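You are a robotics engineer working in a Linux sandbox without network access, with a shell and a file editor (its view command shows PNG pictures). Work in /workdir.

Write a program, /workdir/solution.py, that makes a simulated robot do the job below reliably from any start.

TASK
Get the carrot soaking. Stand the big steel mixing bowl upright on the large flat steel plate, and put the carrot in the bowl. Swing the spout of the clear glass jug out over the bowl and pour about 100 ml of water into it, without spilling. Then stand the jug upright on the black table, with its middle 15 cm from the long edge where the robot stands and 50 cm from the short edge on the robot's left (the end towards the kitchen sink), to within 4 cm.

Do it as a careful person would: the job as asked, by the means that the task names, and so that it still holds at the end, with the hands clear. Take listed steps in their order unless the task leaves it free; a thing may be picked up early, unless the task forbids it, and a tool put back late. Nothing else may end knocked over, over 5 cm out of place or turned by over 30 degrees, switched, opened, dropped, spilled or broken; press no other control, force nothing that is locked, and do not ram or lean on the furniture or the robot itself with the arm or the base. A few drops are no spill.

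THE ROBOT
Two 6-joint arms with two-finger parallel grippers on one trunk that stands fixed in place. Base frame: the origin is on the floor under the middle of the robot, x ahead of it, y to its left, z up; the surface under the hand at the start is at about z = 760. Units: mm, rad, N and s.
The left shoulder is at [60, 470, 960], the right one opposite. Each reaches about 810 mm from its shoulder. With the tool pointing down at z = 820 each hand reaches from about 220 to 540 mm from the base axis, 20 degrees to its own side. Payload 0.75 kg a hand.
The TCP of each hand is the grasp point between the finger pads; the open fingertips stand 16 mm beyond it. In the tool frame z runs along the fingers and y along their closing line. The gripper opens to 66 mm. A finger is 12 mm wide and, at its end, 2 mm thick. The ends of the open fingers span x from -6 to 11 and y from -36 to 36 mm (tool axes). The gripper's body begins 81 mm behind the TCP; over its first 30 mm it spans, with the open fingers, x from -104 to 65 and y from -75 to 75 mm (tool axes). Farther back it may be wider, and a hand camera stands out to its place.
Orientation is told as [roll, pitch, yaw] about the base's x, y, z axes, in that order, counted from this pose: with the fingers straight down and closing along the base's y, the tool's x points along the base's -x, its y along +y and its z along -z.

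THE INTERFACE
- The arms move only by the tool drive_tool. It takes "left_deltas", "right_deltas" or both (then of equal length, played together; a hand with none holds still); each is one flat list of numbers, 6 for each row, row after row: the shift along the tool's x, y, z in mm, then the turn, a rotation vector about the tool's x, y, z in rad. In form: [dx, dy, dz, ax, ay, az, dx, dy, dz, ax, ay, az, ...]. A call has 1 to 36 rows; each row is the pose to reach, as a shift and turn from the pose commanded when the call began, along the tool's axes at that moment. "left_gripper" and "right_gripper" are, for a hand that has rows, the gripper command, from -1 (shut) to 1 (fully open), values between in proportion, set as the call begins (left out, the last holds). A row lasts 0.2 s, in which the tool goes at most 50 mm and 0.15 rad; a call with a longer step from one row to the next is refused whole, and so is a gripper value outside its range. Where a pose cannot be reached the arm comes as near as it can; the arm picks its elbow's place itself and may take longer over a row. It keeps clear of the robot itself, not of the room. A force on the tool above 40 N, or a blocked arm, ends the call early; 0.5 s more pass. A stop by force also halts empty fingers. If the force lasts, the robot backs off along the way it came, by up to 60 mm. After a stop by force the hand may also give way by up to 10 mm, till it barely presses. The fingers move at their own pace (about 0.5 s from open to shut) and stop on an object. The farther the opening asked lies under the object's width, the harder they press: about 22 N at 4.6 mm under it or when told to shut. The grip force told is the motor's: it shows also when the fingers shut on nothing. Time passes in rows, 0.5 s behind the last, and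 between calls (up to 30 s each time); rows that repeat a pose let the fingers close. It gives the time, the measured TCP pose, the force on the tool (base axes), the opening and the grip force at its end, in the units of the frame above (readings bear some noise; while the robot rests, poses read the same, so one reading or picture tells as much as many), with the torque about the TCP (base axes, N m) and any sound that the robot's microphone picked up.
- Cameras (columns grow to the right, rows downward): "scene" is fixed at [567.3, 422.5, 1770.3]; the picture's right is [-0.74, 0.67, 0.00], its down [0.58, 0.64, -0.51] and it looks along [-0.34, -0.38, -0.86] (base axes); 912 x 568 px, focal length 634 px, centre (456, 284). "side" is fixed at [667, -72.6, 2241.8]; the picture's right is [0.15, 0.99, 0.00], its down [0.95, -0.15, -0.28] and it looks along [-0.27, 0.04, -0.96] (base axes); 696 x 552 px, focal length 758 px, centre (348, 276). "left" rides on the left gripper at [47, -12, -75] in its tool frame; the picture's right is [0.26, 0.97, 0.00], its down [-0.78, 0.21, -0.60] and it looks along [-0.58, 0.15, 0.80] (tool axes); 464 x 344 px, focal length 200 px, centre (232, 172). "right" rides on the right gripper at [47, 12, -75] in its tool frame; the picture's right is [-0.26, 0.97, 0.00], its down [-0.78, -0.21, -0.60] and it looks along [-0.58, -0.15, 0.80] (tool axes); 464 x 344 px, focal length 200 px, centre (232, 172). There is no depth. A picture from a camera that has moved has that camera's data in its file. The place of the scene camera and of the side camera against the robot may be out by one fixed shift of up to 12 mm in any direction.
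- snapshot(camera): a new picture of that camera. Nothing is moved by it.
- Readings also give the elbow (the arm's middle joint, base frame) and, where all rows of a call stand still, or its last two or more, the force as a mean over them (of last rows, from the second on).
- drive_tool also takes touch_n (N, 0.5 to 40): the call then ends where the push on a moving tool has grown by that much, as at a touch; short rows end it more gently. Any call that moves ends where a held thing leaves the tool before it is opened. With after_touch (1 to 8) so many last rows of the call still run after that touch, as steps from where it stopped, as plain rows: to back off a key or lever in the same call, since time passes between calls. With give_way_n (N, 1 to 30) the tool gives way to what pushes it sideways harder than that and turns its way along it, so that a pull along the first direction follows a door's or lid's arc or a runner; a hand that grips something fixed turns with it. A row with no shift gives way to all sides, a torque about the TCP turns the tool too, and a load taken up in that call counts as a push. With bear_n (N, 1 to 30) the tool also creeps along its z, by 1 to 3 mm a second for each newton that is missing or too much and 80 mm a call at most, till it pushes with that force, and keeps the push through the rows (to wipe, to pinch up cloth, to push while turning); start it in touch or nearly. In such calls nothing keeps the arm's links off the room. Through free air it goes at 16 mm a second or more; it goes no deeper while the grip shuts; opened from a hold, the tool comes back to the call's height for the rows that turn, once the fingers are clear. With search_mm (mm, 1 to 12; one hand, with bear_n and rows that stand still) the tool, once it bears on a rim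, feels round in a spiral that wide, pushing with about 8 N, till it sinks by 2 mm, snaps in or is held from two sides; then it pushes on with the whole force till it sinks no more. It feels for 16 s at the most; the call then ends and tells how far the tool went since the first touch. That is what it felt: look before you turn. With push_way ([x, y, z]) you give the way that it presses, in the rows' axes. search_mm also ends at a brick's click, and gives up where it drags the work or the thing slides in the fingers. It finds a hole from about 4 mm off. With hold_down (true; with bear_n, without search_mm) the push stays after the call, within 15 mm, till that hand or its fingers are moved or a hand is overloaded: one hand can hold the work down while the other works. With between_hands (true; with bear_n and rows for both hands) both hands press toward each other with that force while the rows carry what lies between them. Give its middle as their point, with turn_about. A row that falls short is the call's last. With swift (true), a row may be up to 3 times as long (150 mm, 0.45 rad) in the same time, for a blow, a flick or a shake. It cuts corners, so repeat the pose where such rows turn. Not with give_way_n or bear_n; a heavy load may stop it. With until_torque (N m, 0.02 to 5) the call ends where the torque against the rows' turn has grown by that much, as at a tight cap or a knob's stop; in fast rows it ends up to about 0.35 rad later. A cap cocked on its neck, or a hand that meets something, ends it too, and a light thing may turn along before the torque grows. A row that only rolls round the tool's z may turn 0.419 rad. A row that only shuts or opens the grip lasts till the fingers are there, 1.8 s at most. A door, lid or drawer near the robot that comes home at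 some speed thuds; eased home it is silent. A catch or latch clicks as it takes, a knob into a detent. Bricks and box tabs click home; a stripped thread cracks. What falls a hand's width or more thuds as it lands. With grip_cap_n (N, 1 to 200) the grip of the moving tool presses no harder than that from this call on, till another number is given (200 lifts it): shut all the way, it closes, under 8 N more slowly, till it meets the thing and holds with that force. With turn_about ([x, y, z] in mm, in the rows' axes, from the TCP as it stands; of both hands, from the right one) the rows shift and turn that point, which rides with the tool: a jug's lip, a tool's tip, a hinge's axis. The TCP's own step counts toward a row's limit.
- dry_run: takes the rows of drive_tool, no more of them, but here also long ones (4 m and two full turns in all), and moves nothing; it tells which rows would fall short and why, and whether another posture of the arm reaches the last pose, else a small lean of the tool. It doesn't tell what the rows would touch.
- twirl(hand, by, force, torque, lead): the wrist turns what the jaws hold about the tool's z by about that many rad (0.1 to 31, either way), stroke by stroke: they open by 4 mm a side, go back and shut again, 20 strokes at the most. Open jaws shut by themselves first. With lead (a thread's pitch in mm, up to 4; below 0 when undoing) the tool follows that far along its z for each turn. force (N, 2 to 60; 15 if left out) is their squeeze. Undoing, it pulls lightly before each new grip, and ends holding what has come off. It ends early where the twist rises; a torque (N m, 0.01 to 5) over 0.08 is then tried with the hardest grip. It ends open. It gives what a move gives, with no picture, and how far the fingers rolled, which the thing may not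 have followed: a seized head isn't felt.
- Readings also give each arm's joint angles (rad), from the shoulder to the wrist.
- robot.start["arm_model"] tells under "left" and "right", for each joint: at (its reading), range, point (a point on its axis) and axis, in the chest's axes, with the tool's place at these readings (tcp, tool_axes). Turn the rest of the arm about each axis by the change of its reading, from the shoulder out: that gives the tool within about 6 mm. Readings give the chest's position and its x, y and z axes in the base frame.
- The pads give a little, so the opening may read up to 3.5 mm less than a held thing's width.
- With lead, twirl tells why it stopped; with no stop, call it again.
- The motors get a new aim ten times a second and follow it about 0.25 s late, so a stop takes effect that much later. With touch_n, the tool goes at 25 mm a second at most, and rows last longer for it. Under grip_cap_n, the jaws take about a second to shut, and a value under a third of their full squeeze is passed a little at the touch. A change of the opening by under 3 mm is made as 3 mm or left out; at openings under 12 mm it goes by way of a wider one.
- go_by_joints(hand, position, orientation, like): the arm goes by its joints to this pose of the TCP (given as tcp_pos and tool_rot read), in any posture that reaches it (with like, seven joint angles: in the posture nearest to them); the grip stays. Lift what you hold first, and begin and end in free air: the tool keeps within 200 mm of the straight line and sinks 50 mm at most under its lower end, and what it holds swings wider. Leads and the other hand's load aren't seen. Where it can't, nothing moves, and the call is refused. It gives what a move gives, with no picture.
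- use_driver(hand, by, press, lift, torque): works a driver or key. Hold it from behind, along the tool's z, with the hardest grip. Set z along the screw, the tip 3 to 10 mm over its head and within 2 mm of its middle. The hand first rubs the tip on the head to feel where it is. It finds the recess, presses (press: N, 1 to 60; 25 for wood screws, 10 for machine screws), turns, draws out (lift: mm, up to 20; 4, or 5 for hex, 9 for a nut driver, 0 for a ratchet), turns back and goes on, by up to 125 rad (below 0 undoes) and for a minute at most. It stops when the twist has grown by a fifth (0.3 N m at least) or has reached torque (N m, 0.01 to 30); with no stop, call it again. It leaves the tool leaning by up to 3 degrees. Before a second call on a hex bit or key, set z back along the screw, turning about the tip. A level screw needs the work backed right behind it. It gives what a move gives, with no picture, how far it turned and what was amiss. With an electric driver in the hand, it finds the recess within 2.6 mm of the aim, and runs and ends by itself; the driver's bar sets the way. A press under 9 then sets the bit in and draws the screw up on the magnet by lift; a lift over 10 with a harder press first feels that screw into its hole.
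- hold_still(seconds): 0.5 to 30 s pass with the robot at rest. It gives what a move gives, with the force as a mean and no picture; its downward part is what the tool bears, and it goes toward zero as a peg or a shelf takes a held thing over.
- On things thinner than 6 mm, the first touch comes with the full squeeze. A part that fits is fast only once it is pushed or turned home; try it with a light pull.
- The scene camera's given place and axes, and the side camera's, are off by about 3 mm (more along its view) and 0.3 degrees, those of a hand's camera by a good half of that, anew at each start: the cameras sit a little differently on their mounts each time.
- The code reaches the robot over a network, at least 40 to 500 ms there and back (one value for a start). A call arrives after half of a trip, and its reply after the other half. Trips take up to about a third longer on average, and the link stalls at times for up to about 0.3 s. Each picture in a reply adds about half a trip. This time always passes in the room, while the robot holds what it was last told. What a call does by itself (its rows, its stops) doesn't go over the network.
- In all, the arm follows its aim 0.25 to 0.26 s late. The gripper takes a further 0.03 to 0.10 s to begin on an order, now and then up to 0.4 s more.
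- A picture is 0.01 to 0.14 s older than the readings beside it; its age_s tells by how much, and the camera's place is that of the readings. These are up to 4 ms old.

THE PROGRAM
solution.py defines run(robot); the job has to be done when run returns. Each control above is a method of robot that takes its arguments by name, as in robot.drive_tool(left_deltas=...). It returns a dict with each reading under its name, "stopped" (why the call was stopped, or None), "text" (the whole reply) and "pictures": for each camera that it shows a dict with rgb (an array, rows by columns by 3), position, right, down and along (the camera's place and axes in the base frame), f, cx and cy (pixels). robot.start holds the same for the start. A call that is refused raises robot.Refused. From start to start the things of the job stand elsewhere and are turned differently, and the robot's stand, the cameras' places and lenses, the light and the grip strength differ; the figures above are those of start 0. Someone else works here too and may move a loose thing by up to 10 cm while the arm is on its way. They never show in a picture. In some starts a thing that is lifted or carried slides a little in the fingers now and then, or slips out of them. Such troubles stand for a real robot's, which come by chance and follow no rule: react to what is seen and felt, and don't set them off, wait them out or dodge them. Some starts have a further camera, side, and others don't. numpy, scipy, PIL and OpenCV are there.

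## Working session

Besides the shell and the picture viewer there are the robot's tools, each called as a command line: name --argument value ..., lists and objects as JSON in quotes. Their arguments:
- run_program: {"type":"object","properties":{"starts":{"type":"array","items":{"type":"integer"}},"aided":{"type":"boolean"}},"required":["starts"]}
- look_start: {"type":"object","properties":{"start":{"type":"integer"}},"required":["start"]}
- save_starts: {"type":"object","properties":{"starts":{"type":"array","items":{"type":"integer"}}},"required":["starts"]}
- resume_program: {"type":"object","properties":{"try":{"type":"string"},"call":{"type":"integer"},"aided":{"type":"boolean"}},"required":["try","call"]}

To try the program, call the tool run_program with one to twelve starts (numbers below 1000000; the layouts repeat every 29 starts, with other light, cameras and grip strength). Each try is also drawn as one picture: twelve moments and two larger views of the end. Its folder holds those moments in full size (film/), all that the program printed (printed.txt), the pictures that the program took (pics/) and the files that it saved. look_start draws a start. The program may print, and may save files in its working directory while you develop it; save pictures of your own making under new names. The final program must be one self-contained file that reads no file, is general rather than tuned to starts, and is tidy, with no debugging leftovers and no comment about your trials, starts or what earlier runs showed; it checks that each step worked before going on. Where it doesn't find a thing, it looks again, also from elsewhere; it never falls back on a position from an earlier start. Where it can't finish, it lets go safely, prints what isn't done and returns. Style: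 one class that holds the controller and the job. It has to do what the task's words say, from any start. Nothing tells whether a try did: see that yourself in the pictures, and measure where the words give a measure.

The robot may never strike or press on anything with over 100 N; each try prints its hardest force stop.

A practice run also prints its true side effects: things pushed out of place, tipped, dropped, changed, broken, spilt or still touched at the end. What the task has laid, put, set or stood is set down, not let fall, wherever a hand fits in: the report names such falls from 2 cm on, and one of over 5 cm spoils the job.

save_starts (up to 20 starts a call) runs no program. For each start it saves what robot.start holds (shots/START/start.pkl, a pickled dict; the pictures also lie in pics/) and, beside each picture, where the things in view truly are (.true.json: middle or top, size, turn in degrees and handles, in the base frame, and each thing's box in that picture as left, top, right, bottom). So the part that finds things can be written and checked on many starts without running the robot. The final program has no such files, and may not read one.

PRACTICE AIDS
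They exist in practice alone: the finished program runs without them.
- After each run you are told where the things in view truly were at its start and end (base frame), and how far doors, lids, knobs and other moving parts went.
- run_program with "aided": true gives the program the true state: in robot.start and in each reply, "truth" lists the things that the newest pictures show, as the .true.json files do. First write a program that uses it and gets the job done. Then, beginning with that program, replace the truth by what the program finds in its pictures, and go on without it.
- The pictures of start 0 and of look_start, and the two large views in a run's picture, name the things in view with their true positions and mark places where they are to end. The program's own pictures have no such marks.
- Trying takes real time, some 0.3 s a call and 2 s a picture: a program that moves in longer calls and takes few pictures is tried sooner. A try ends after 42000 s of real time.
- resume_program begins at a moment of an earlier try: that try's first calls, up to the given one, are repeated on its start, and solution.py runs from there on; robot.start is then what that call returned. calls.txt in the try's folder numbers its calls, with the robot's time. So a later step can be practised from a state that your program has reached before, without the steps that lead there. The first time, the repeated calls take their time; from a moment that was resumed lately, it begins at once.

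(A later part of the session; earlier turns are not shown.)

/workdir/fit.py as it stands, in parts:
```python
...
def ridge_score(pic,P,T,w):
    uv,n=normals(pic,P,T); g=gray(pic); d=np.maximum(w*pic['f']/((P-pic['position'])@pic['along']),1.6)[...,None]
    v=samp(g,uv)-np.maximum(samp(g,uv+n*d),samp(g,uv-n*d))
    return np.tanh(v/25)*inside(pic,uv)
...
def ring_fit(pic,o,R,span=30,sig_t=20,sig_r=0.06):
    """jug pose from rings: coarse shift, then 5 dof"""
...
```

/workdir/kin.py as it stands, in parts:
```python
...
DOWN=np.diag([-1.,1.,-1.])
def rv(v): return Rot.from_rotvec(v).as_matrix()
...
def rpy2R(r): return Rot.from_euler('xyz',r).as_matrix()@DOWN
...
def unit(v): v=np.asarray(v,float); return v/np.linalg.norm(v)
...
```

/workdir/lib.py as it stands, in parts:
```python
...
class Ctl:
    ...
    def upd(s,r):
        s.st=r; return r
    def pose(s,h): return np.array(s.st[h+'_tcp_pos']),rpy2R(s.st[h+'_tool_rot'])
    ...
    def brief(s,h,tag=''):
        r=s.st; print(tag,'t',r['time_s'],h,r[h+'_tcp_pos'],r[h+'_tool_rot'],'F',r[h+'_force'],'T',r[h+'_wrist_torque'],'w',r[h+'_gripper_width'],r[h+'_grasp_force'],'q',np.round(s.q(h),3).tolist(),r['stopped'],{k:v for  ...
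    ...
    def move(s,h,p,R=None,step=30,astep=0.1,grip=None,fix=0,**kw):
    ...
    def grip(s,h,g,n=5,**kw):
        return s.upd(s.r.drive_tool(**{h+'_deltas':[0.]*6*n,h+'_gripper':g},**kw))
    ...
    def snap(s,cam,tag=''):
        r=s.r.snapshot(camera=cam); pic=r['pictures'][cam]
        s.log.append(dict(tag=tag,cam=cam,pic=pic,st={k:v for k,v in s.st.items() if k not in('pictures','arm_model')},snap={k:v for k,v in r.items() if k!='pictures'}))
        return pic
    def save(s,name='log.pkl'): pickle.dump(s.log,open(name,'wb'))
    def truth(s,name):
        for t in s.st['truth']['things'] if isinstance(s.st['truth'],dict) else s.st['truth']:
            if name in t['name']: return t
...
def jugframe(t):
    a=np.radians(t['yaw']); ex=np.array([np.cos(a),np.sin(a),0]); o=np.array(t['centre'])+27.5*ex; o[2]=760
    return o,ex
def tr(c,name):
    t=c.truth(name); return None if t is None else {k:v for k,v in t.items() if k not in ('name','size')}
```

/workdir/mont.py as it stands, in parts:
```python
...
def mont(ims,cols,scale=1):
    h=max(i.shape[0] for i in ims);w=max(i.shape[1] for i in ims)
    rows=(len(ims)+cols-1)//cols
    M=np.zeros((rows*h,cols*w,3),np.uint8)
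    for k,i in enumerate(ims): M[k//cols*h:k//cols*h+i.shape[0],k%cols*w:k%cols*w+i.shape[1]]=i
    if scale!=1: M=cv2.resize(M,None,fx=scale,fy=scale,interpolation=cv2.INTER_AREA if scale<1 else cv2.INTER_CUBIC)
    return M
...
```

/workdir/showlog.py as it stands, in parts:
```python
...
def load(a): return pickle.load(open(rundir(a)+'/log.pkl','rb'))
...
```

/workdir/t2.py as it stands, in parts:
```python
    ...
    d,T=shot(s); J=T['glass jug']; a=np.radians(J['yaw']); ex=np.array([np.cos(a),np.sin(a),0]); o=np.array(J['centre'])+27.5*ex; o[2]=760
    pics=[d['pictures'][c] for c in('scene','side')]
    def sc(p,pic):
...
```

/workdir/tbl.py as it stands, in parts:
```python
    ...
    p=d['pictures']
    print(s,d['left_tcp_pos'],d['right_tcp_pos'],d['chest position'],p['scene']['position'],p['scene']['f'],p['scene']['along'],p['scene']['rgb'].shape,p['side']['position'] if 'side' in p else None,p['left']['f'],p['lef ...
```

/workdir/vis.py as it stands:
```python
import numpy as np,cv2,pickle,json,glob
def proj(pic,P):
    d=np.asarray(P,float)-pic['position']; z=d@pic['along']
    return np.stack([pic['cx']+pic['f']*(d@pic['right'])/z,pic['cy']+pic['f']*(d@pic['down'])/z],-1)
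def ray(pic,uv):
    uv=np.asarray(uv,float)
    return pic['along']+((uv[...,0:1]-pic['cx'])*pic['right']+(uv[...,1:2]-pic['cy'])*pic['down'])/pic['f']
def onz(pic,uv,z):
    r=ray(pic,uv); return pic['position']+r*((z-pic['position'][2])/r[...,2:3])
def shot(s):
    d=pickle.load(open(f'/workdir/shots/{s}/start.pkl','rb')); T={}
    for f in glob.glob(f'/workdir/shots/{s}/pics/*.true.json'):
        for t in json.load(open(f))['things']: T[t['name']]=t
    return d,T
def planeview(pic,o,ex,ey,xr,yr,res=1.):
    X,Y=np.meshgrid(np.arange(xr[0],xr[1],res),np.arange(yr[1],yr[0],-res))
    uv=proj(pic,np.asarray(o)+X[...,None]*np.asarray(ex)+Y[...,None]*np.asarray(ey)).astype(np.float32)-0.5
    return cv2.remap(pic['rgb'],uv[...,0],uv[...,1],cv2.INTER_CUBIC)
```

View /workdir/v/m.png

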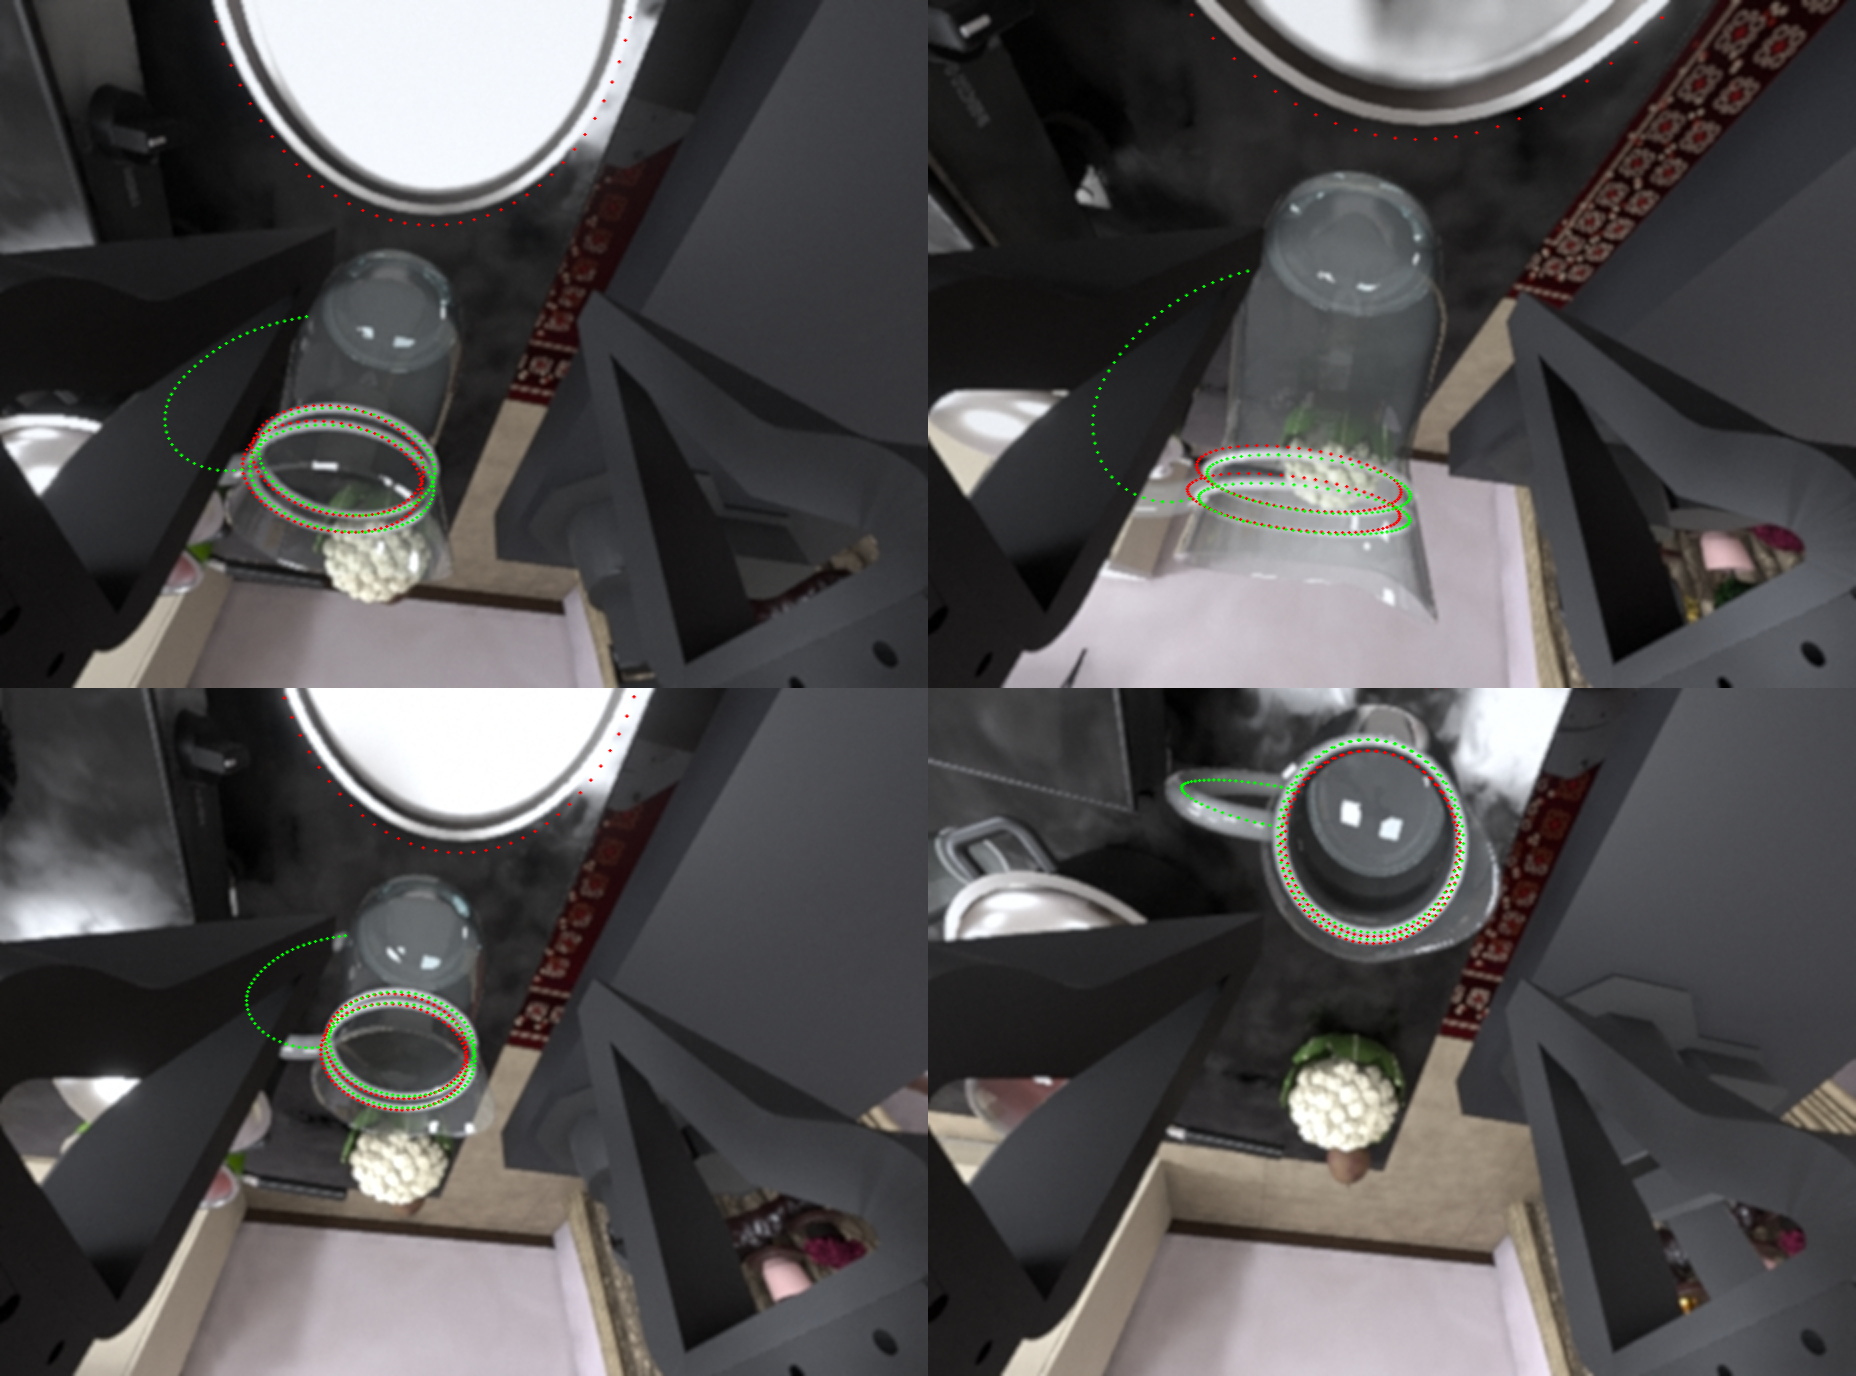

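```bash
cd /workdir; sed -i 's/27.5\*ex; o\[2\]=760/26.4*ex; o[2]=760/' lib.py; cat > solution.py <<'E'
import sys,os; sys.path.insert(0,'/workdir')
from lib import *; from fit import *
Z=np.array([0,0,1.])
def run(robot):
    s=int(os.getcwd().split('start')[-1]); k=s//29
    c=Ctl(robot); h='left'
    o,ex=jugframe(c.truth('jug')); RJ=np.column_stack([ex,np.cross(Z,ex),Z])
    c.move(h,o+[-40,0,300],DOWN,fix=1); pic=c.snap(h,'look'); o2,R2,sc=ring_fit(pic,o,RJ); d=o2+R2@[0,0,192]-o-[0,0,192]; print('corr',d,sc)
    def YZ(y,z): z=unit(z); y=unit(y-z*(y@z)); return np.column_stack([np.cross(y,z),y,z])
    a=np.radians(30); rad=np.array([-np.cos(a),np.sin(a),0]); pour=np.array([1.,0,0]); opn=0.3
    if k==0:  # rim deep
        G=47*rad+170*Z; Rg=YZ(rad,-Z); pour=-rad; opn=0.0
    elif k==1: # handle in plane 45 lean
        G=np.array([-109,0,145.]); z=np.array([0,-1,-1.]); Rg=YZ(np.array([-1,0,0.]),z); G=G+unit(z)*8; opn=0.15
    elif k==2: # along neck
        G=np.array([-63,0,170.]); Rg=YZ(np.array([0,-1,0.]),-Z); opn=0.5
    elif k==3: # rim deep at side
        rad=np.array([0,1.,0]); G=47*rad+170*Z; Rg=YZ(-rad,-Z); opn=0.0
    elif k==4: # arch, shallow
        G=np.array([-64,0,198.]); Rg=YZ(np.array([0,-1,0.]),-Z); opn=0.5
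    G=o+d+RJ@G; R=RJ@Rg; pour=RJ@pour
    pre=G-R[:,2]*(75 if k!=1 else 50)
    c.move(h,[pre[0],pre[1],1070],R,fix=1,grip=opn)
    c.move(h,pre,R,fix=2); c.brief(h); c.snap(h,'pre')
    c.move(h,G,R,step=10,fix=2); c.brief(h); c.snap(h,'at'); print(tr(c,'jug'))
    c.grip(h,-1); c.brief(h,'shut'); c.snap(h,'shut'); print(tr(c,'jug'));c.snap('scene')
    def rel(tag):
        p,Rr=c.pose(h); t=c.truth('jug'); print(tag,'rel',np.round(Rr.T@(t['centre']-p)),'tilt',t['tilt'],'tool',round(np.degrees(np.arccos(np.clip((Rr@R.T)[2,2],-1,1))),1),'z',t['foot_top_z'],'w',c.st[h+'_gripper_width'],c.st[h+'_grasp_force'],c.st[h+'_force'],c.st[h+'_wrist_torque'])
    rel('shut')
    for dz in (30,60,120):
        c.move(h,G+dz*Z,R,step=6); rel(dz)
    c.snap('scene');c.snap(h)
    c.upd(robot.hold_still(seconds=8)); rel('hold')
    ax=np.cross(Z,pour)
    for t in (20,40,60,75):
        c.move(h,G+140*Z+np.array([150,-60,0])*t/75,rv(ax*np.radians(t))@R,step=15,astep=0.06); rel(t)
    c.upd(robot.hold_still(seconds=8)); rel('hold')
    c.snap('scene');c.snap(h)
    c.save()
E
```

```text
(no output)
```

run_program --starts '[1,30,59,88,117]' --aided true

```text
start 1: the program ran to its end; ended at 52 s after 28 calls; force stops 0; side effects: jug tipped; jug is still touched; picture: runs/005_start1/film.png
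truly, at the start (base frame, mm): steel mixing bowl middle [360.0, -200.0, 822.0], turned 90.0 degrees; large steel plate middle [331.0, 76.0, 772.0], turned 4.0 degrees; carrot middle [334.0, -441.0, 776.0], turned -91.0 degrees; glass jug middle [297.0, 310.0, 873.0], turned 179.0 degrees; black glass table top [350.0, -100.0, 760.0], turned 90.0 degrees; big burner knob middle [510.0, -197.0, 843.0], turned to 0.0 degrees (shut 0.0, open 160.0); small burner knob middle [510.0, 163.0, 843.0], turned to 0.0 degrees (shut 0.0, open 160.0); banana leaf middle [659.0, -197.0, 950.0], its own corners [[721.0, -299.0, 954.0], [702.0, -86.0, 955.0], [598.0, -95.0, 959.0], [616.0, -308.0, 958.0]], 100% lying open; white plate middle [685.0, -197.0, 944.0], turned 90.0 degrees
truly, at the end (base frame, mm): steel mixing bowl middle [360.0, -200.0, 822.0], turned 90.0 degrees; large steel plate middle [331.0, 76.0, 772.0], turned 4.0 degrees; carrot middle [334.0, -441.0, 776.0], turned -91.0 degrees; glass jug middle [489.0, 212.0, 1032.0], turned -156.0 degrees; black glass table top [350.0, -100.0, 760.0], turned 90.0 degrees; small burner knob middle [510.0, 163.0, 843.0], turned to 0.0 degrees (shut 0.0, open 160.0); big burner knob middle [510.0, -197.0, 843.0], turned to 0.0 degrees (shut 0.0, open 160.0); idli pot lid middle [578.0, 470.0, 909.0], turned 90.0 degrees; banana leaf middle [659.0, -197.0, 950.0], its own corners [[721.0, -299.0, 954.0], [702.0, -86.0, 955.0], [598.0, -95.0, 959.0], [616.0, -308.0, 958.0]], 100% lying open; idli pot middle [578.0, 470.0, 821.0], turned 118.0 degrees; white plate middle [685.0, -197.0, 944.0], turned 90.0 degrees; beetroot idli middle [756.0, 34.0, 910.0]; beetroot idli middle [714.0, -26.0, 910.0]; tall glass middle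 [730.0, 428.0, 844.0], turned 90.0 degrees; idli stand middle [765.0, -17.0, 926.0], turned 90.0 degrees
truly, parts that move: big burner knob turns from 0 (shut) to 160 (open) degrees: 0 at the start, 0 to 0 on the way, 0 at the end; small burner knob turns from 0 (shut) to 160 (open) degrees: 0 at the start, 0 to 0 on the way, 0 at the end
corr [ -9.76844149 -12.20523582   7.93001566] 0.6553336381912231
 t 12.8 left [300.8, 274.8, 1010.1] [-0.003, 0.002, -2.108] F [-3.5, 3.8, -1.8] T [-0.25, -0.31, -0.03] w 33.0 0.0 q [0.682, -0.143, 1.901, -0.002, 1.389, -1.426] None {}
 t 16.1 left [301.7, 273.2, 938.9] [0.0, 0.002, -2.115] F [2.4, -2.5, 6.8] T [0.21, 0.35, 0.01] w 33.0 0.0 q [0.684, -0.068, 2.068, -0.002, 1.141, -1.431] None {}
{'centre': [297.0, 310.0, 873.0], 'yaw': 179.0, 'tilt': 0, 'foot_top_z': [760.0, 986.0]}
shut t 18.3 left [303.1, 273.8, 937.6] [0.007, 0.002, -2.11] F [5.4, -5.0, 9.7] T [0.09, 0.11, -0.01] w 4.4 33.1 q [0.682, -0.068, 2.073, -0.005, 1.131, -1.428] None {}
{'centre': [296.0, 307.0, 874.0], 'yaw': -176.0, 'tilt': 2, 'foot_top_z': [758.0, 990.0]}
shut rel [ 25. -24.  63.] tilt 2 tool 0.4 z [758.0, 990.0] w 4.4 33.1 [5.4, -5.0, 9.7] [0.09, 0.11, -0.01]
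30 rel [ 26. -22.  65.] tilt 3 tool 3.0 z [768.0, 1005.0] w 4.8 33.0 [-1.6, 1.3, -20.5] [-0.55, -0.71, 0.03]
60 rel [ 26. -22.  65.] tilt 1 tool 0.7 z [816.0, 1045.0] w 4.8 33.3 [1.4, -0.8, -21.3] [-0.7, -0.58, 0.02]
120 rel [ 26. -21.  68.] tilt 1 tool 0.3 z [876.0, 1106.0] w 5.1 33.2 [2.0, -0.3, -21.4] [-0.65, -0.55, 0.0]
hold rel [ 26. -21.  67.] tilt 2 tool 0.7 z [879.0, 1111.0] w 4.8 32.7 [3.2, -3.0, -14.0] [-0.5, -0.45, -0.01]
20 rel [ 25. -27.  67.] tilt 15 tool 19.2 z [869.0, 1142.0] w 3.7 33.1 [13.9, -12.5, -2.2] [0.01, 0.26, 0.03]
40 rel [ 21. -28.  70.] tilt 34 tool 38.9 z [847.0, 1156.0] w 3.7 33.2 [14.2, -11.6, -3.3] [0.22, 0.63, 0.01]
60 rel [ 16. -30.  72.] tilt 57 tool 61.7 z [879.0, 1185.0] w 4.1 32.6 [0.4, 0.3, -0.6] [0.52, 0.92, 0.13]
75 rel [ 17. -27.  72.] tilt 62 tool 66.9 z [887.0, 1185.0] w 4.1 32.9 [-0.3, -1.1, -1.0] [0.51, 0.86, 0.27]
hold rel [ 18. -27.  73.] tilt 62 tool 66.6 z [883.0, 1181.0] w 4.1 33.1 [-2.2, 1.5, -3.4] [0.41, 0.77, 0.19]

start 30: the program ran to its end; ended at 54 s after 28 calls; force stops 0; side effects: jug is still touched; picture: runs/005_start30/film.png
truly, at the start (base frame, mm): steel mixing bowl middle [360.0, -200.0, 822.0], turned 90.0 degrees; large steel plate middle [331.0, 76.0, 772.0], turned 4.0 degrees; carrot middle [334.0, -441.0, 776.0], turned -91.0 degrees; glass jug middle [297.0, 310.0, 873.0], turned 179.0 degrees; black glass table top [350.0, -100.0, 760.0], turned 90.0 degrees; big burner knob middle [510.0, -197.0, 843.0], turned to 0.0 degrees (shut 0.0, open 160.0); small burner knob middle [510.0, 163.0, 843.0], turned to 0.0 degrees (shut 0.0, open 160.0); banana leaf middle [659.0, -197.0, 950.0], its own corners [[721.0, -299.0, 954.0], [702.0, -86.0, 955.0], [598.0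, -95.0, 959.0], [616.0, -308.0, 958.0]], 100% lying open; white plate middle [685.0, -197.0, 944.0], turned 90.0 degrees
truly, at the end (base frame, mm): steel mixing bowl middle [360.0, -200.0, 822.0], turned 90.0 degrees; large steel plate middle [331.0, 76.0, 772.0], turned 4.0 degrees; carrot middle [334.0, -441.0, 776.0], turned -91.0 degrees; glass jug middle [474.0, 259.0, 992.0], turned 160.0 degrees; black glass table top [350.0, -100.0, 760.0], turned 90.0 degrees; small burner knob middle [510.0, 163.0, 843.0], turned to 0.0 degrees (shut 0.0, open 160.0); idli pot lid middle [578.0, 470.0, 909.0], turned 90.0 degrees; big burner knob middle [510.0, -197.0, 843.0], turned to 0.0 degrees (shut 0.0, open 160.0); beetroot idli middle [756.0, 34.0, 910.0]; idli pot middle [578.0, 470.0, 821.0], turned 118.0 degrees; beetroot idli middle [714.0, -26.0, 910.0]; tall glass middle [730.0, 428.0, 844.0], turned 90.0 degrees; banana leaf middle [659.0, -197.0, 950.0], its own corners [[721.0, -299.0, 954.0], [702.0, -86.0, 955.0], [598.0, -95.0, 959.0], [616.0, -308.0, 958.0]], 100% lying open; idli stand middle [765.0, -17.0, 926.0], turned 90.0 degrees; white plate middle [685.0, -197.0, 944.0], turned 90.0 degrees; beetroot idli middle [816.0, -8.0, 910.0]
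truly, parts that move: big burner knob turns from 0 (shut) to 160 (open) degrees: 0 at the start, 0 to 0 on the way, 0 at the end; small burner knob turns from 0 (shut) to 160 (open) degrees: 0 at the start, 0 to 0 on the way, 0 at the end
corr [ -2.83184849 -12.19584328   1.84961878] 0.6542896628379822
 t 13.3 left [375.2, 266.7, 933.0] [-0.005, 0.789, -1.595] F [2.4, -2.8, -0.3] T [-0.13, -0.1, -0.17] w 38.0 0.0 q [0.834, 0.485, 1.511, -0.517, 1.752, -0.693] None {}
 t 16.5 left [377.9, 302.3, 901.2] [0.01, 0.787, -1.579] F [12.1, -12.4, -3.1] T [0.21, 0.25, 0.22] w 38.0 0.2 q [0.777, 0.464, 1.669, -0.543, 1.607, -0.656] None {}
{'centre': [297.0, 310.0, 873.0], 'yaw': 179.0, 'tilt': 0, 'foot_top_z': [760.0, 986.0]}
shut t 18.9 left [376.9, 302.4, 900.8] [0.009, 0.784, -1.58] F [9.7, -13.4, -0.2] T [0.25, 0.18, 0.16] w 13.8 33.1 q [0.777, 0.461, 1.674, -0.541, 1.602, -0.654] None {}
{'centre': [303.0, 309.0, 874.0], 'yaw': 178.0, 'tilt': 2, 'foot_top_z': [757.0, 991.0]}
shut rel [-15. -74.  22.] tilt 2 tool 0.4 z [757.0, 991.0] w 13.8 33.1 [9.7, -13.4, -0.2] [0.25, 0.18, 0.16]
30 rel [-25. -69.  31.] tilt 6 tool 0.4 z [757.0, 1003.0] w 14.5 32.8 [-1.3, 1.4, -19.6] [-0.56, -0.94, -0.18]
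60 rel [-25. -70.  31.] tilt 7 tool 0.7 z [796.0, 1042.0] w 14.5 33.4 [-0.8, 1.3, -21.2] [-0.53, -1.06, -0.06]
120 rel [-26. -72.  30.] tilt 6 tool 0.1 z [860.0, 1105.0] w 14.5 33.2 [0.4, 0.1, -20.1] [-0.5, -1.1, -0.1]
hold rel [-26. -71.  30.] tilt 7 tool 0.5 z [862.0, 1109.0] w 14.5 33.2 [5.4, -4.3, -16.0] [-0.25, -1.03, -0.04]
20 rel [-27. -70.  32.] tilt 25 tool 17.9 z [834.0, 1116.0] w 14.5 32.9 [2.6, -2.4, -13.7] [0.02, -0.29, 0.28]
40 rel [-27. -68.  32.] tilt 46 tool 39.8 z [833.0, 1122.0] w 14.0 33.2 [-13.4, 15.3, -12.9] [0.0, 0.13, 0.29]
60 rel [ -1. -78.   9.] tilt 38 tool 58.2 z [835.0, 1133.0] w 20.5 32.9 [-15.5, 4.8, 6.0] [0.51, 1.65, 0.74]
STOP stopped in row 5 (left hand): the arm was blocked (hand on something outside); the commanded pose is now the measured one
75 rel [ 21. -78.  -3.] tilt 30 tool 69.2 z [842.0, 1142.0] w 29.5 33.1 [7.9, -13.1, 5.1] [0.24, 0.59, -0.14]
hold rel [ 21. -78.  -2.] tilt 30 tool 68.9 z [842.0, 1142.0] w 28.8 32.9 [1.7, -7.6, 2.6] [0.43, 0.52, 0.07]

start 59: the program ran to its end; ended at 47 s after 28 calls; force stops 0; side effects: jug tipped; jug is still touched; picture: runs/005_start59/film.png
truly, at the start (base frame, mm): steel mixing bowl middle [360.0, -200.0, 822.0], turned 90.0 degrees; large steel plate middle [331.0, 76.0, 772.0], turned 4.0 degrees; carrot middle [334.0, -441.0, 776.0], turned -91.0 degrees; glass jug middle [297.0, 310.0, 873.0], turned 179.0 degrees; black glass table top [350.0, -100.0, 760.0], turned 90.0 degrees; big burner knob middle [510.0, -197.0, 843.0], turned to 0.0 degrees (shut 0.0, open 160.0); small burner knob middle [510.0, 163.0, 843.0], turned to 0.0 degrees (shut 0.0, open 160.0); banana leaf middle [659.0, -197.0, 950.0], its own corners [[721.0, -299.0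, 954.0], [702.0, -86.0, 955.0], [598.0, -95.0, 959.0], [616.0, -308.0, 958.0]], 100% lying open; white plate middle [685.0, -197.0, 944.0], turned 90.0 degrees
truly, at the end (base frame, mm): steel mixing bowl middle [360.0, -200.0, 822.0], turned 90.0 degrees; large steel plate middle [331.0, 76.0, 772.0], turned 4.0 degrees; carrot middle [334.0, -441.0, 776.0], turned -91.0 degrees; glass jug middle [537.0, 223.0, 1026.0], turned 163.0 degrees; black glass table top [350.0, -100.0, 760.0], turned 90.0 degrees; small burner knob middle [510.0, 163.0, 843.0], turned to 0.0 degrees (shut 0.0, open 160.0); big burner knob middle [510.0, -197.0, 843.0], turned to 0.0 degrees (shut 0.0, open 160.0); idli pot lid middle [578.0, 470.0, 909.0], turned 90.0 degrees; idli pot middle [578.0, 470.0, 821.0], turned 118.0 degrees; banana leaf middle [659.0, -197.0, 950.0], its own corners [[721.0, -299.0, 954.0], [702.0, -86.0, 955.0], [598.0, -95.0, 959.0], [616.0, -308.0, 958.0]], 100% lying open; beetroot idli middle [756.0, 34.0, 910.0]; beetroot idli middle [714.0, -26.0, 910.0]; white plate middle [685.0, -197.0, 944.0], turned 90.0 degrees; tall glass middle [730.0, 428.0, 844.0], turned 90.0 degrees; idli stand middle [765.0, -17.0, 926.0], turned 90.0 degrees; beetroot idli middle [816.0, -8.0, 910.0]
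truly, parts that move: big burner knob turns from 0 (shut) to 160 (open) degrees: 0 at the start, 0 to 0 on the way, 0 at the end; small burner knob turns from 0 (shut) to 160 (open) degrees: 0 at the start, 0 to 0 on the way, 0 at the end
corr [ -5.57103466 -12.41283355   6.07496387] 0.5943748950958252
 t 7.7 left [327.8, 297.9, 1008.5] [0.007, 0.004, -0.014] F [-3.3, 3.9, -1.6] T [-0.22, -0.34, 0.01] w 49.9 0.0 q [0.574, -0.113, 1.874, -0.003, 1.389, 0.56] None {}
 t 11.9 left [322.2, 297.6, 923.1] [0.011, 0.04, -0.002] F [4.9, -0.1, 7.2] T [0.02, 0.02, -0.14] w 50.2 0.9 q [0.574, -0.012, 2.063, 0.014, 1.133, 0.564] None {}
{'centre': [285.0, 312.0, 874.0], 'yaw': -175.0, 'tilt': 0, 'foot_top_z': [760.0, 987.0]}
shut t 13.9 left [319.3, 297.3, 920.8] [0.014, 0.056, 0.005] F [2.1, 2.6, 5.0] T [-0.2, 0.19, -0.09] w 2.2 33.0 q [0.574, -0.009, 2.065, 0.021, 1.138, 0.569] None {}
{'centre': [282.0, 302.0, 876.0], 'yaw': 178.0, 'tilt': 2, 'foot_top_z': [759.0, 993.0]}
shut rel [35.  4. 47.] tilt 2 tool 3.3 z [759.0, 993.0] w 2.2 33.0 [2.1, 2.6, 5.0] [-0.2, 0.19, -0.09]
30 rel [26.  4. 67.] tilt 7 tool 3.4 z [757.0, 1005.0] w 6.0 32.8 [-1.4, -1.0, -13.8] [-0.28, -0.56, 0.06]
60 rel [10.  3. 69.] tilt 20 tool 0.4 z [787.0, 1061.0] w 5.8 32.5 [0.3, -1.2, -21.7] [-0.33, -0.46, 0.02]
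120 rel [10.  5. 69.] tilt 20 tool 0.5 z [850.0, 1124.0] w 5.8 32.9 [1.0, -1.7, -20.9] [-0.35, -0.47, 0.06]
hold rel [10.  5. 69.] tilt 21 tool 0.8 z [853.0, 1129.0] w 5.8 33.2 [4.7, -3.4, -13.6] [-0.18, -0.35, 0.0]
20 rel [26.  4. 70.] tilt 30 tool 19.4 z [859.0, 1145.0] w 6.0 33.3 [15.5, -10.8, -1.5] [0.08, 0.28, 0.01]
40 rel [25.  1. 71.] tilt 49 tool 39.3 z [861.0, 1146.0] w 6.0 32.9 [13.5, -11.4, -3.3] [0.03, 0.65, 0.13]
60 rel [31. -5. 69.] tilt 67 tool 61.5 z [902.0, 1156.0] w 6.0 33.0 [2.0, -0.1, -1.2] [0.09, 0.8, 0.29]
75 rel [ 28. -11.  70.] tilt 81 tool 74.6 z [922.0, 1137.0] w 6.0 33.3 [2.2, -1.4, -0.8] [-0.16, 1.09, -0.34]
hold rel [ 28. -11.  70.] tilt 81 tool 74.6 z [918.0, 1134.0] w 6.0 32.7 [-1.7, 1.9, -4.4] [-0.1, 1.02, -0.21]

start 88: the program ran to its end; ended at 51 s after 28 calls; force stops 0; side effects: jug is still touched; picture: runs/005_start88/film.png
truly, at the start (base frame, mm): steel mixing bowl middle [360.0, -200.0, 822.0], turned 90.0 degrees; large steel plate middle [331.0, 76.0, 772.0], turned 4.0 degrees; carrot middle [334.0, -441.0, 776.0], turned -91.0 degrees; glass jug middle [297.0, 310.0, 873.0], turned 179.0 degrees; black glass table top [350.0, -100.0, 760.0], turned 90.0 degrees; big burner knob middle [510.0, -197.0, 843.0], turned to 0.0 degrees (shut 0.0, open 160.0); small burner knob middle [510.0, 163.0, 843.0], turned to 0.0 degrees (shut 0.0, open 160.0); banana leaf middle [659.0, -197.0, 950.0], its own corners [[721.0, -299.0, 954.0], [702.0, -86.0, 955.0], [598.0, -95.0, 959.0], [616.0, -308.0, 958.0]], 100% lying open; white plate middle [685.0, -197.0, 944.0], turned 90.0 degrees; steel spoon middle [734.0, -272.0, 953.0], turned 92.0 degrees; batter tub middle [555.0, -475.0, 813.0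], turned 90.0 degrees
truly, at the end (base frame, mm): steel mixing bowl middle [360.0, -200.0, 822.0], turned 90.0 degrees; large steel plate middle [331.0, 76.0, 772.0], turned 4.0 degrees; carrot middle [334.0, -441.0, 776.0], turned -91.0 degrees; glass jug middle [469.0, 209.0, 967.0], turned -179.0 degrees; black glass table top [350.0, -100.0, 760.0], turned 90.0 degrees; small burner knob middle [510.0, 163.0, 843.0], turned to 0.1 degrees (shut 0.0, open 160.0); big burner knob middle [510.0, -197.0, 843.0], turned to 0.0 degrees (shut 0.0, open 160.0); banana leaf middle [659.0, -197.0, 950.0], its own corners [[721.0, -299.0, 954.0], [702.0, -86.0, 955.0], [598.0, -95.0, 959.0], [616.0, -308.0, 958.0]], 100% lying open; white plate middle [685.0, -197.0, 944.0], turned 90.0 degrees; idli pot lid middle [578.0, 470.0, 909.0], turned 90.0 degrees; beetroot idli middle [714.0, -26.0, 910.0]; beetroot idli middle [756.0, 34.0, 910.0]; steel spoon middle [734.0, -272.0, 953.0], turned 92.0 degrees; idli pot middle [578.0, 470.0, 821.0], turned 118.0 degrees; batter tub middle [555.0, -475.0, 813.0], turned 90.0 degrees; idli stand middle [765.0, -17.0, 926.0], turned 90.0 degrees
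truly, parts that move: big burner knob turns from 0 (shut) to 160 (open) degrees: 0 at the start, 0 to 0 on the way, 0 at the end; small burner knob turns from 0 (shut) to 160 (open) degrees: 0 at the start, 0 to 0.1 on the way, 0.1 at the end
corr [ -4.60410471 -11.21582012   5.76549907] 0.6440081000328064
 t 8.6 left [266.1, 251.4, 1010.2] [-0.007, -0.005, -0.019] F [0.3, -2.9, 7.9] T [0.18, 0.28, -0.01] w 32.9 0.0 q [0.813, -0.183, 1.941, 0.002, 1.375, 0.794] None {}
 t 13.3 left [265.1, 252.6, 931.1] [0.007, 0.009, -0.016] F [5.0, -4.6, -2.5] T [-0.2, -0.33, -0.08] w 32.9 0.2 q [0.815, -0.089, 2.121, 0.002, 1.122, 0.796] None {}
{'centre': [297.0, 310.0, 873.0], 'yaw': 179.0, 'tilt': 0, 'foot_top_z': [760.0, 986.0]}
shut t 15.7 left [264.6, 251.5, 931.3] [0.002, 0.007, -0.014] F [9.1, -9.7, -0.7] T [-0.25, 0.2, -0.02] w 5.7 26.0 q [0.815, -0.093, 2.122, 0.005, 1.117, 0.799] None {}
{'centre': [297.0, 304.0, 875.0], 'yaw': 179.0, 'tilt': 3, 'foot_top_z': [759.0, 991.0]}
shut rel [-32.  53.  56.] tilt 3 tool 0.4 z [759.0, 991.0] w 5.7 26.0 [9.1, -9.7, -0.7] [-0.25, 0.2, -0.02]
30 rel [-32.  47.  87.] tilt 1 tool 1.8 z [759.0, 988.0] w 3.0 26.2 [-0.5, 0.1, -7.6] [-0.36, -0.4, 0.16]
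60 rel [-29.  46. 106.] tilt 2 tool 0.9 z [767.0, 1000.0] w 3.0 25.7 [0.7, -0.6, -22.2] [-0.81, -0.24, -0.01]
120 rel [-28.  45. 109.] tilt 4 tool 0.4 z [827.0, 1065.0] w 3.0 25.7 [0.4, -0.2, -21.8] [-0.74, -0.22, -0.01]
hold rel [-27.  45. 109.] tilt 5 tool 0.5 z [831.0, 1068.0] w 3.0 26.0 [5.0, -6.7, -13.7] [-0.52, 0.11, 0.03]
20 rel [ -5.  38. 115.] tilt 9 tool 19.3 z [840.0, 1097.0] w 3.8 26.3 [12.3, -13.3, -3.4] [-0.16, 0.62, 0.11]
40 rel [ 28.  40. 112.] tilt 12 tool 39.9 z [841.0, 1106.0] w 4.1 25.9 [8.2, -11.3, -3.0] [-0.19, 0.66, 0.21]
60 rel [ 51.  31. 105.] tilt 22 tool 60.7 z [844.0, 1135.0] w 5.1 26.4 [0.7, -1.4, -2.5] [-0.13, 0.82, 0.32]
75 rel [96. 21. 78.] tilt 14 tool 75.8 z [833.0, 1102.0] w 3.8 25.8 [-1.0, -1.6, 2.1] [-0.14, 0.74, -0.2]
hold rel [97. 20. 77.] tilt 14 tool 76.3 z [833.0, 1101.0] w 3.5 25.6 [-2.9, 1.2, 0.8] [-0.18, 0.66, -0.15]

start 117: the program ran to its end; ended at 47 s after 27 calls; force stops 0; side effects: jug tipped; jug is still touched; picture: runs/005_start117/film.png
truly, at the start (base frame, mm): steel mixing bowl middle [360.0, -200.0, 822.0], turned 90.0 degrees; large steel plate middle [331.0, 76.0, 772.0], turned 4.0 degrees; carrot middle [334.0, -441.0, 776.0], turned -91.0 degrees; glass jug middle [297.0, 310.0, 873.0], turned 179.0 degrees; black glass table top [350.0, -100.0, 760.0], turned 90.0 degrees; big burner knob middle [510.0, -197.0, 843.0], turned to 0.0 degrees (shut 0.0, open 160.0); small burner knob middle [510.0, 163.0, 843.0], turned to 0.0 degrees (shut 0.0, open 160.0); banana leaf middle [659.0, -197.0, 950.0], its own corners [[721.0, -299.0, 954.0], [702.0, -86.0, 955.0], [598.0, -95.0, 959.0], [616.0, -308.0, 958.0]], 100% lying open; white plate middle [685.0, -197.0,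 944.0], turned 90.0 degrees
truly, at the end (base frame, mm): steel mixing bowl middle [360.0, -200.0, 822.0], turned 90.0 degrees; large steel plate middle [331.0, 76.0, 772.0], turned 4.0 degrees; carrot middle [334.0, -441.0, 776.0], turned -91.0 degrees; glass jug middle [547.0, 221.0, 1030.0], turned 172.0 degrees; black glass table top [350.0, -100.0, 760.0], turned 90.0 degrees; small burner knob middle [510.0, 163.0, 843.0], turned to 0.0 degrees (shut 0.0, open 160.0); big burner knob middle [510.0, -197.0, 843.0], turned to 0.0 degrees (shut 0.0, open 160.0); idli pot lid middle [578.0, 470.0, 909.0], turned 90.0 degrees; banana leaf middle [659.0, -197.0, 950.0], its own corners [[721.0, -299.0, 954.0], [702.0, -86.0, 955.0], [598.0, -95.0, 959.0], [616.0, -308.0, 958.0]], 100% lying open; idli pot middle [578.0, 470.0, 821.0], turned 118.0 degrees; beetroot idli middle [714.0, -26.0, 910.0]; white plate middle [685.0, -197.0, 944.0], turned 90.0 degrees; tall glass middle [730.0, 428.0, 844.0], turned 90.0 degrees; idli stand middle [765.0, -17.0, 926.0], turned 90.0 degrees
truly, parts that move: big burner knob turns from 0 (shut) to 160 (open) degrees: 0 at the start, 0 to 0 on the way, 0 at the end; small burner knob turns from 0 (shut) to 160 (open) degrees: 0 at the start, 0 to 0 on the way, 0 at the end
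corr [ -7.87036608 -11.98502839   6.15107792] 0.6411004662513733
 t 7.8 left [326.2, 296.9, 1036.6] [0.003, 0.005, -0.017] F [7.5, -4.0, 4.9] T [-0.09, -0.03, -0.02] w 49.9 0.0 q [0.576, -0.131, 1.798, 0.0, 1.48, 0.557] None {}
 t 11.2 left [326.2, 296.9, 963.4] [0.003, -0.004, -0.023] F [1.0, -2.4, 7.3] T [0.09, 0.29, 0.09] w 49.9 0.0 q [0.579, -0.082, 1.995, -0.003, 1.227, 0.555] None {}
{'centre': [297.0, 310.0, 873.0], 'yaw': 179.0, 'tilt': 0, 'foot_top_z': [760.0, 986.0]}
shut t 13.3 left [328.9, 298.7, 962.6] [0.004, -0.009, -0.025] F [8.0, -3.4, 12.2] T [0.41, 1.05, -0.04] w 10.8 33.3 q [0.572, -0.08, 1.997, -0.009, 1.22, 0.55] None {}
{'centre': [296.0, 306.0, 874.0], 'yaw': 176.0, 'tilt': 1, 'foot_top_z': [760.0, 988.0]}
shut rel [34.  6. 88.] tilt 1 tool 0.6 z [760.0, 988.0] w 10.8 33.3 [8.0, -3.4, 12.2] [0.41, 1.05, -0.04]
30 rel [10.  4. 93.] tilt 13 tool 2.8 z [756.0, 1017.0] w 10.8 32.9 [-5.4, 3.4, -18.0] [-0.25, -0.47, -0.03]
60 rel [-3.  4. 92.] tilt 23 tool 1.2 z [786.0, 1065.0] w 10.8 33.1 [1.3, 0.1, -20.9] [-0.31, -0.36, -0.03]
120 rel [-3.  5. 92.] tilt 24 tool 0.4 z [852.0, 1132.0] w 10.8 33.3 [1.2, -0.8, -21.0] [-0.22, -0.39, 0.01]
hold rel [-2.  5. 93.] tilt 24 tool 0.3 z [855.0, 1136.0] w 10.8 33.1 [6.0, -4.7, -12.0] [-0.09, -0.15, 0.0]
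20 rel [26.  5. 92.] tilt 25 tool 19.6 z [870.0, 1150.0] w 10.8 32.3 [15.8, -11.4, 0.8] [0.09, 0.35, 0.02]
40 rel [33.  2. 91.] tilt 40 tool 39.5 z [866.0, 1156.0] w 10.8 32.8 [13.6, -12.3, -1.1] [0.11, 0.72, 0.15]
60 rel [45. -4. 88.] tilt 54 tool 61.4 z [895.0, 1176.0] w 11.2 33.7 [1.3, -0.6, -0.4] [0.12, 0.88, 0.3]
75 rel [ 44. -11.  87.] tilt 67 tool 75.1 z [911.0, 1165.0] w 11.5 33.2 [3.1, -0.5, -0.4] [-0.1, 1.08, -0.31]
hold rel [ 49. -13.  85.] tilt 64 tool 74.9 z [900.0, 1160.0] w 11.5 33.4 [-2.0, 3.9, -6.7] [0.08, 0.8, -0.36]
```

```bash
cd /workdir; cat > t4.py <<'E'
from fit import *; from showlog import load; from mont import mont
L=load(3); e=L[5]; pic=e['pic']; p=np.array(e['st']['left_tcp_pos']); R=rpy2R(e['st']['left_tool_rot'])
print(np.round(R.T@(pic['position']-p),1),np.round([R.T@pic[k] for k in('right','down','along')],3))
pic['rgb']=(255*(pic['rgb']/255.)**0.5).astype(np.uint8)
ims=[]
for y in (33,-33):
    im=planeview(pic,p+R[:,1]*y,R[:,0],-R[:,2],(-50,50),(-30,90),1/6)[:,:,::-1].copy()
    for x in range(-40,41,10): cv2.line(im,((x+50)*6,0),((x+50)*6,720),(0,120,120)); cv2.putText(im,str(x),((x+50)*6-12,24),0,0.4,(0,255,255))
    for z in range(-20,81,10): cv2.line(im,(0,(90-z)*6),(600,(90-z)*6),(0,120,120)); cv2.putText(im,str(-z),(12,(90-z)*6+4),0,0.4,(0,255,255))
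    ims.append(im)
d,T=shot(3); pic=d['pictures']['scene']; p=np.array(d['right_tcp_pos']); u,v=proj(pic,p).astype(int)
ims.append(cv2.resize((255*(pic['rgb'][max(0,v-130):v+30,u-70:u+70,::-1]/255.)**0.6).astype(np.uint8),None,fx=4.5,fy=4.5,interpolation=cv2.INTER_CUBIC))
cv2.imwrite('v/m.png',mont(ims,3))
E
python3 t4.py
```

```text
[ 46.7 -11.  -76.2] [[ 0.256  0.967  0.002]
 [-0.776  0.207 -0.596]
 [-0.576  0.151  0.803]]
```

View /workdir/v/m.png

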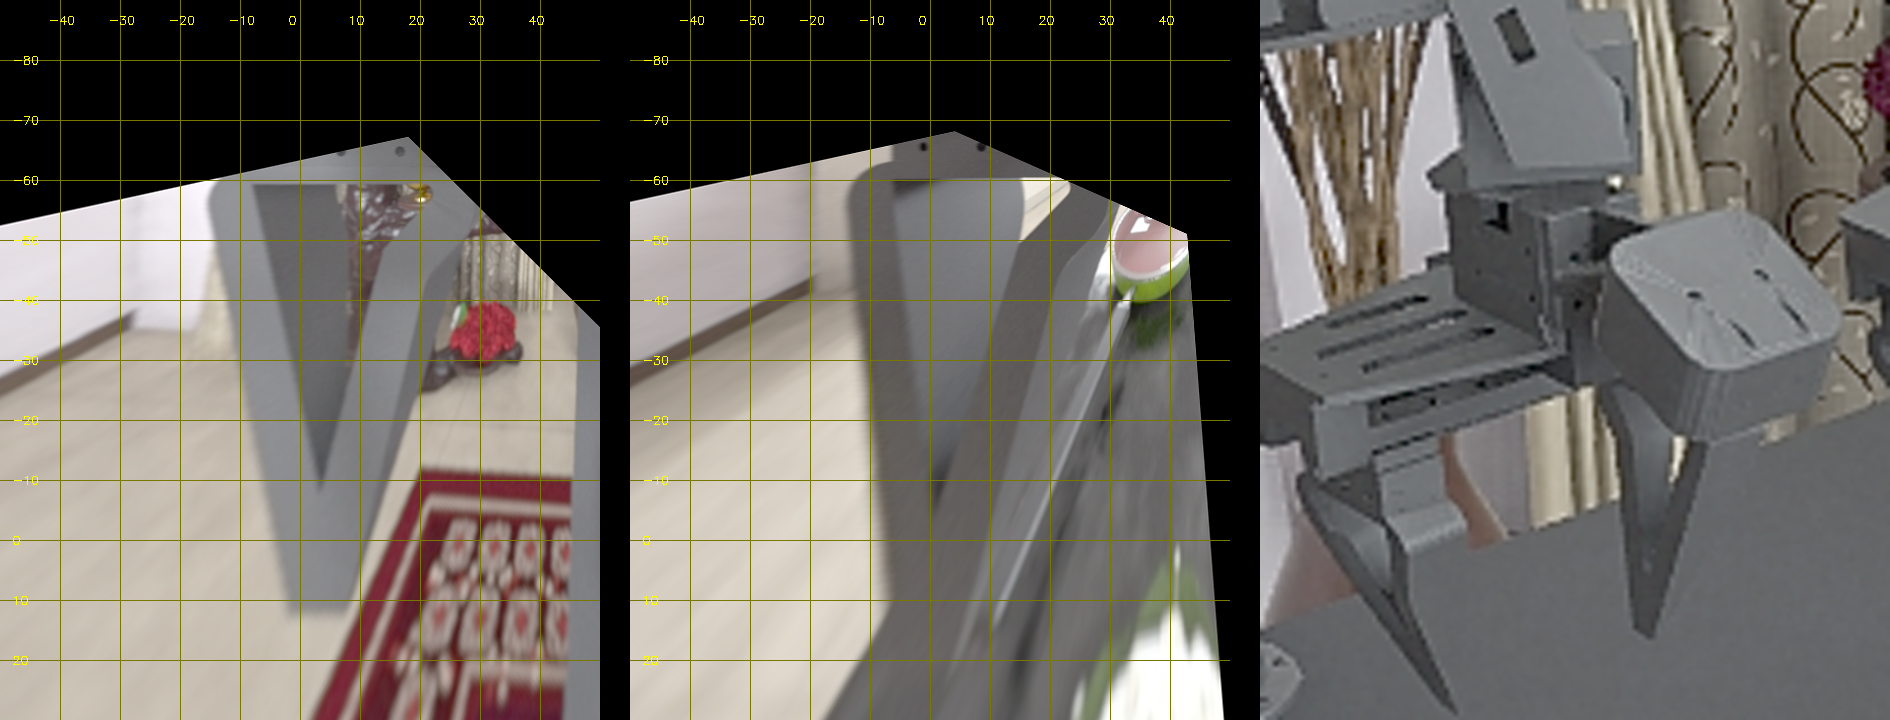

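```bash
cd /workdir; cat >> lib.py <<'E'
Z=np.array([0,0,1.])
def YZ(y,z): z=unit(z); y=np.asarray(y,float); y=unit(y-z*(y@z)); return np.column_stack([np.cross(y,z),y,z])
E
cat > solution.py <<'E'
import sys,os; sys.path.insert(0,'/workdir')
from lib import *; from fit import *
def run(robot):
    c=Ctl(robot); h='left'
    for k in (0,1,2,3):
        o,ex=jugframe(c.truth('jug')); RJ=np.column_stack([ex,np.cross(Z,ex),Z])
        a=np.radians(32); rad=np.array([-np.cos(a),np.sin(a),0])
        if k==0: G=47*rad+170*Z; Rg=YZ(rad,-Z); opn=0.0
        elif k==1: G=48*rad+195*Z; Rg=YZ(rad,-Z); opn=0.0
        elif k==2: z=np.array([0,-1,-1.]); Rg=YZ([-1,0,0],z); G=np.array([-108,0,148.])+unit(z)*22; opn=0.15
        elif k==3: z=np.array([0,-1,-1.]); Rg=YZ([-1,0,0],z); G=np.array([-108,0,148.])+unit(z)*2; opn=0.15
        R=RJ@Rg
        if k<1 :
            c.move(h,o+[-40,0,300],DOWN,fix=1); pic=c.snap(h,'look'); o2,R2,sc=ring_fit(pic,o,RJ); d=o2+R2@[0,0,192]-o-[0,0,192]; d*=[0.5,0.7,0.7]
        G=o+d+RJ@G
        pre=G-R[:,2]*(75 if k<2 else 60)
        c.move(h,[pre[0],pre[1],1070],R,fix=1,grip=opn,grip_cap_n=200)
        c.move(h,pre,R,fix=2); c.snap(h,'pre')
        c.move(h,G,R,step=10,fix=2); c.snap(h,'at')
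        c.grip(h,-1); c.snap(h,'shut')
        def rel(tag):
            p,Rr=c.pose(h); t=c.truth('jug'); print(k,tag,np.round(Rr.T@(t['centre']-p)),'tilt',t['tilt'],'z',t['foot_top_z'][0],'w',c.st[h+'_gripper_width'],c.st[h+'_grasp_force'])
        rel('shut')
        c.move(h,G+45*Z,R,step=6); rel('up'); p0,R0=c.pose(h); r0=R0.T@(c.truth('jug')['centre']-p0)
        for cap in (26,22,19,16,13,10,8,6):
            c.grip(h,-1,n=12,grip_cap_n=cap); rel(cap); p0,R0=c.pose(h)
            if np.linalg.norm(R0.T@(c.truth('jug')['centre']-p0)-r0)>12: break
        c.snap('scene')
        c.move(h,G,R,step=5,fix=1); c.grip(h,opn); c.move(h,pre,R,step=10); c.move(h,[pre[0],pre[1],1070],R)
    c.save()
E
```

```text
(no output)
```

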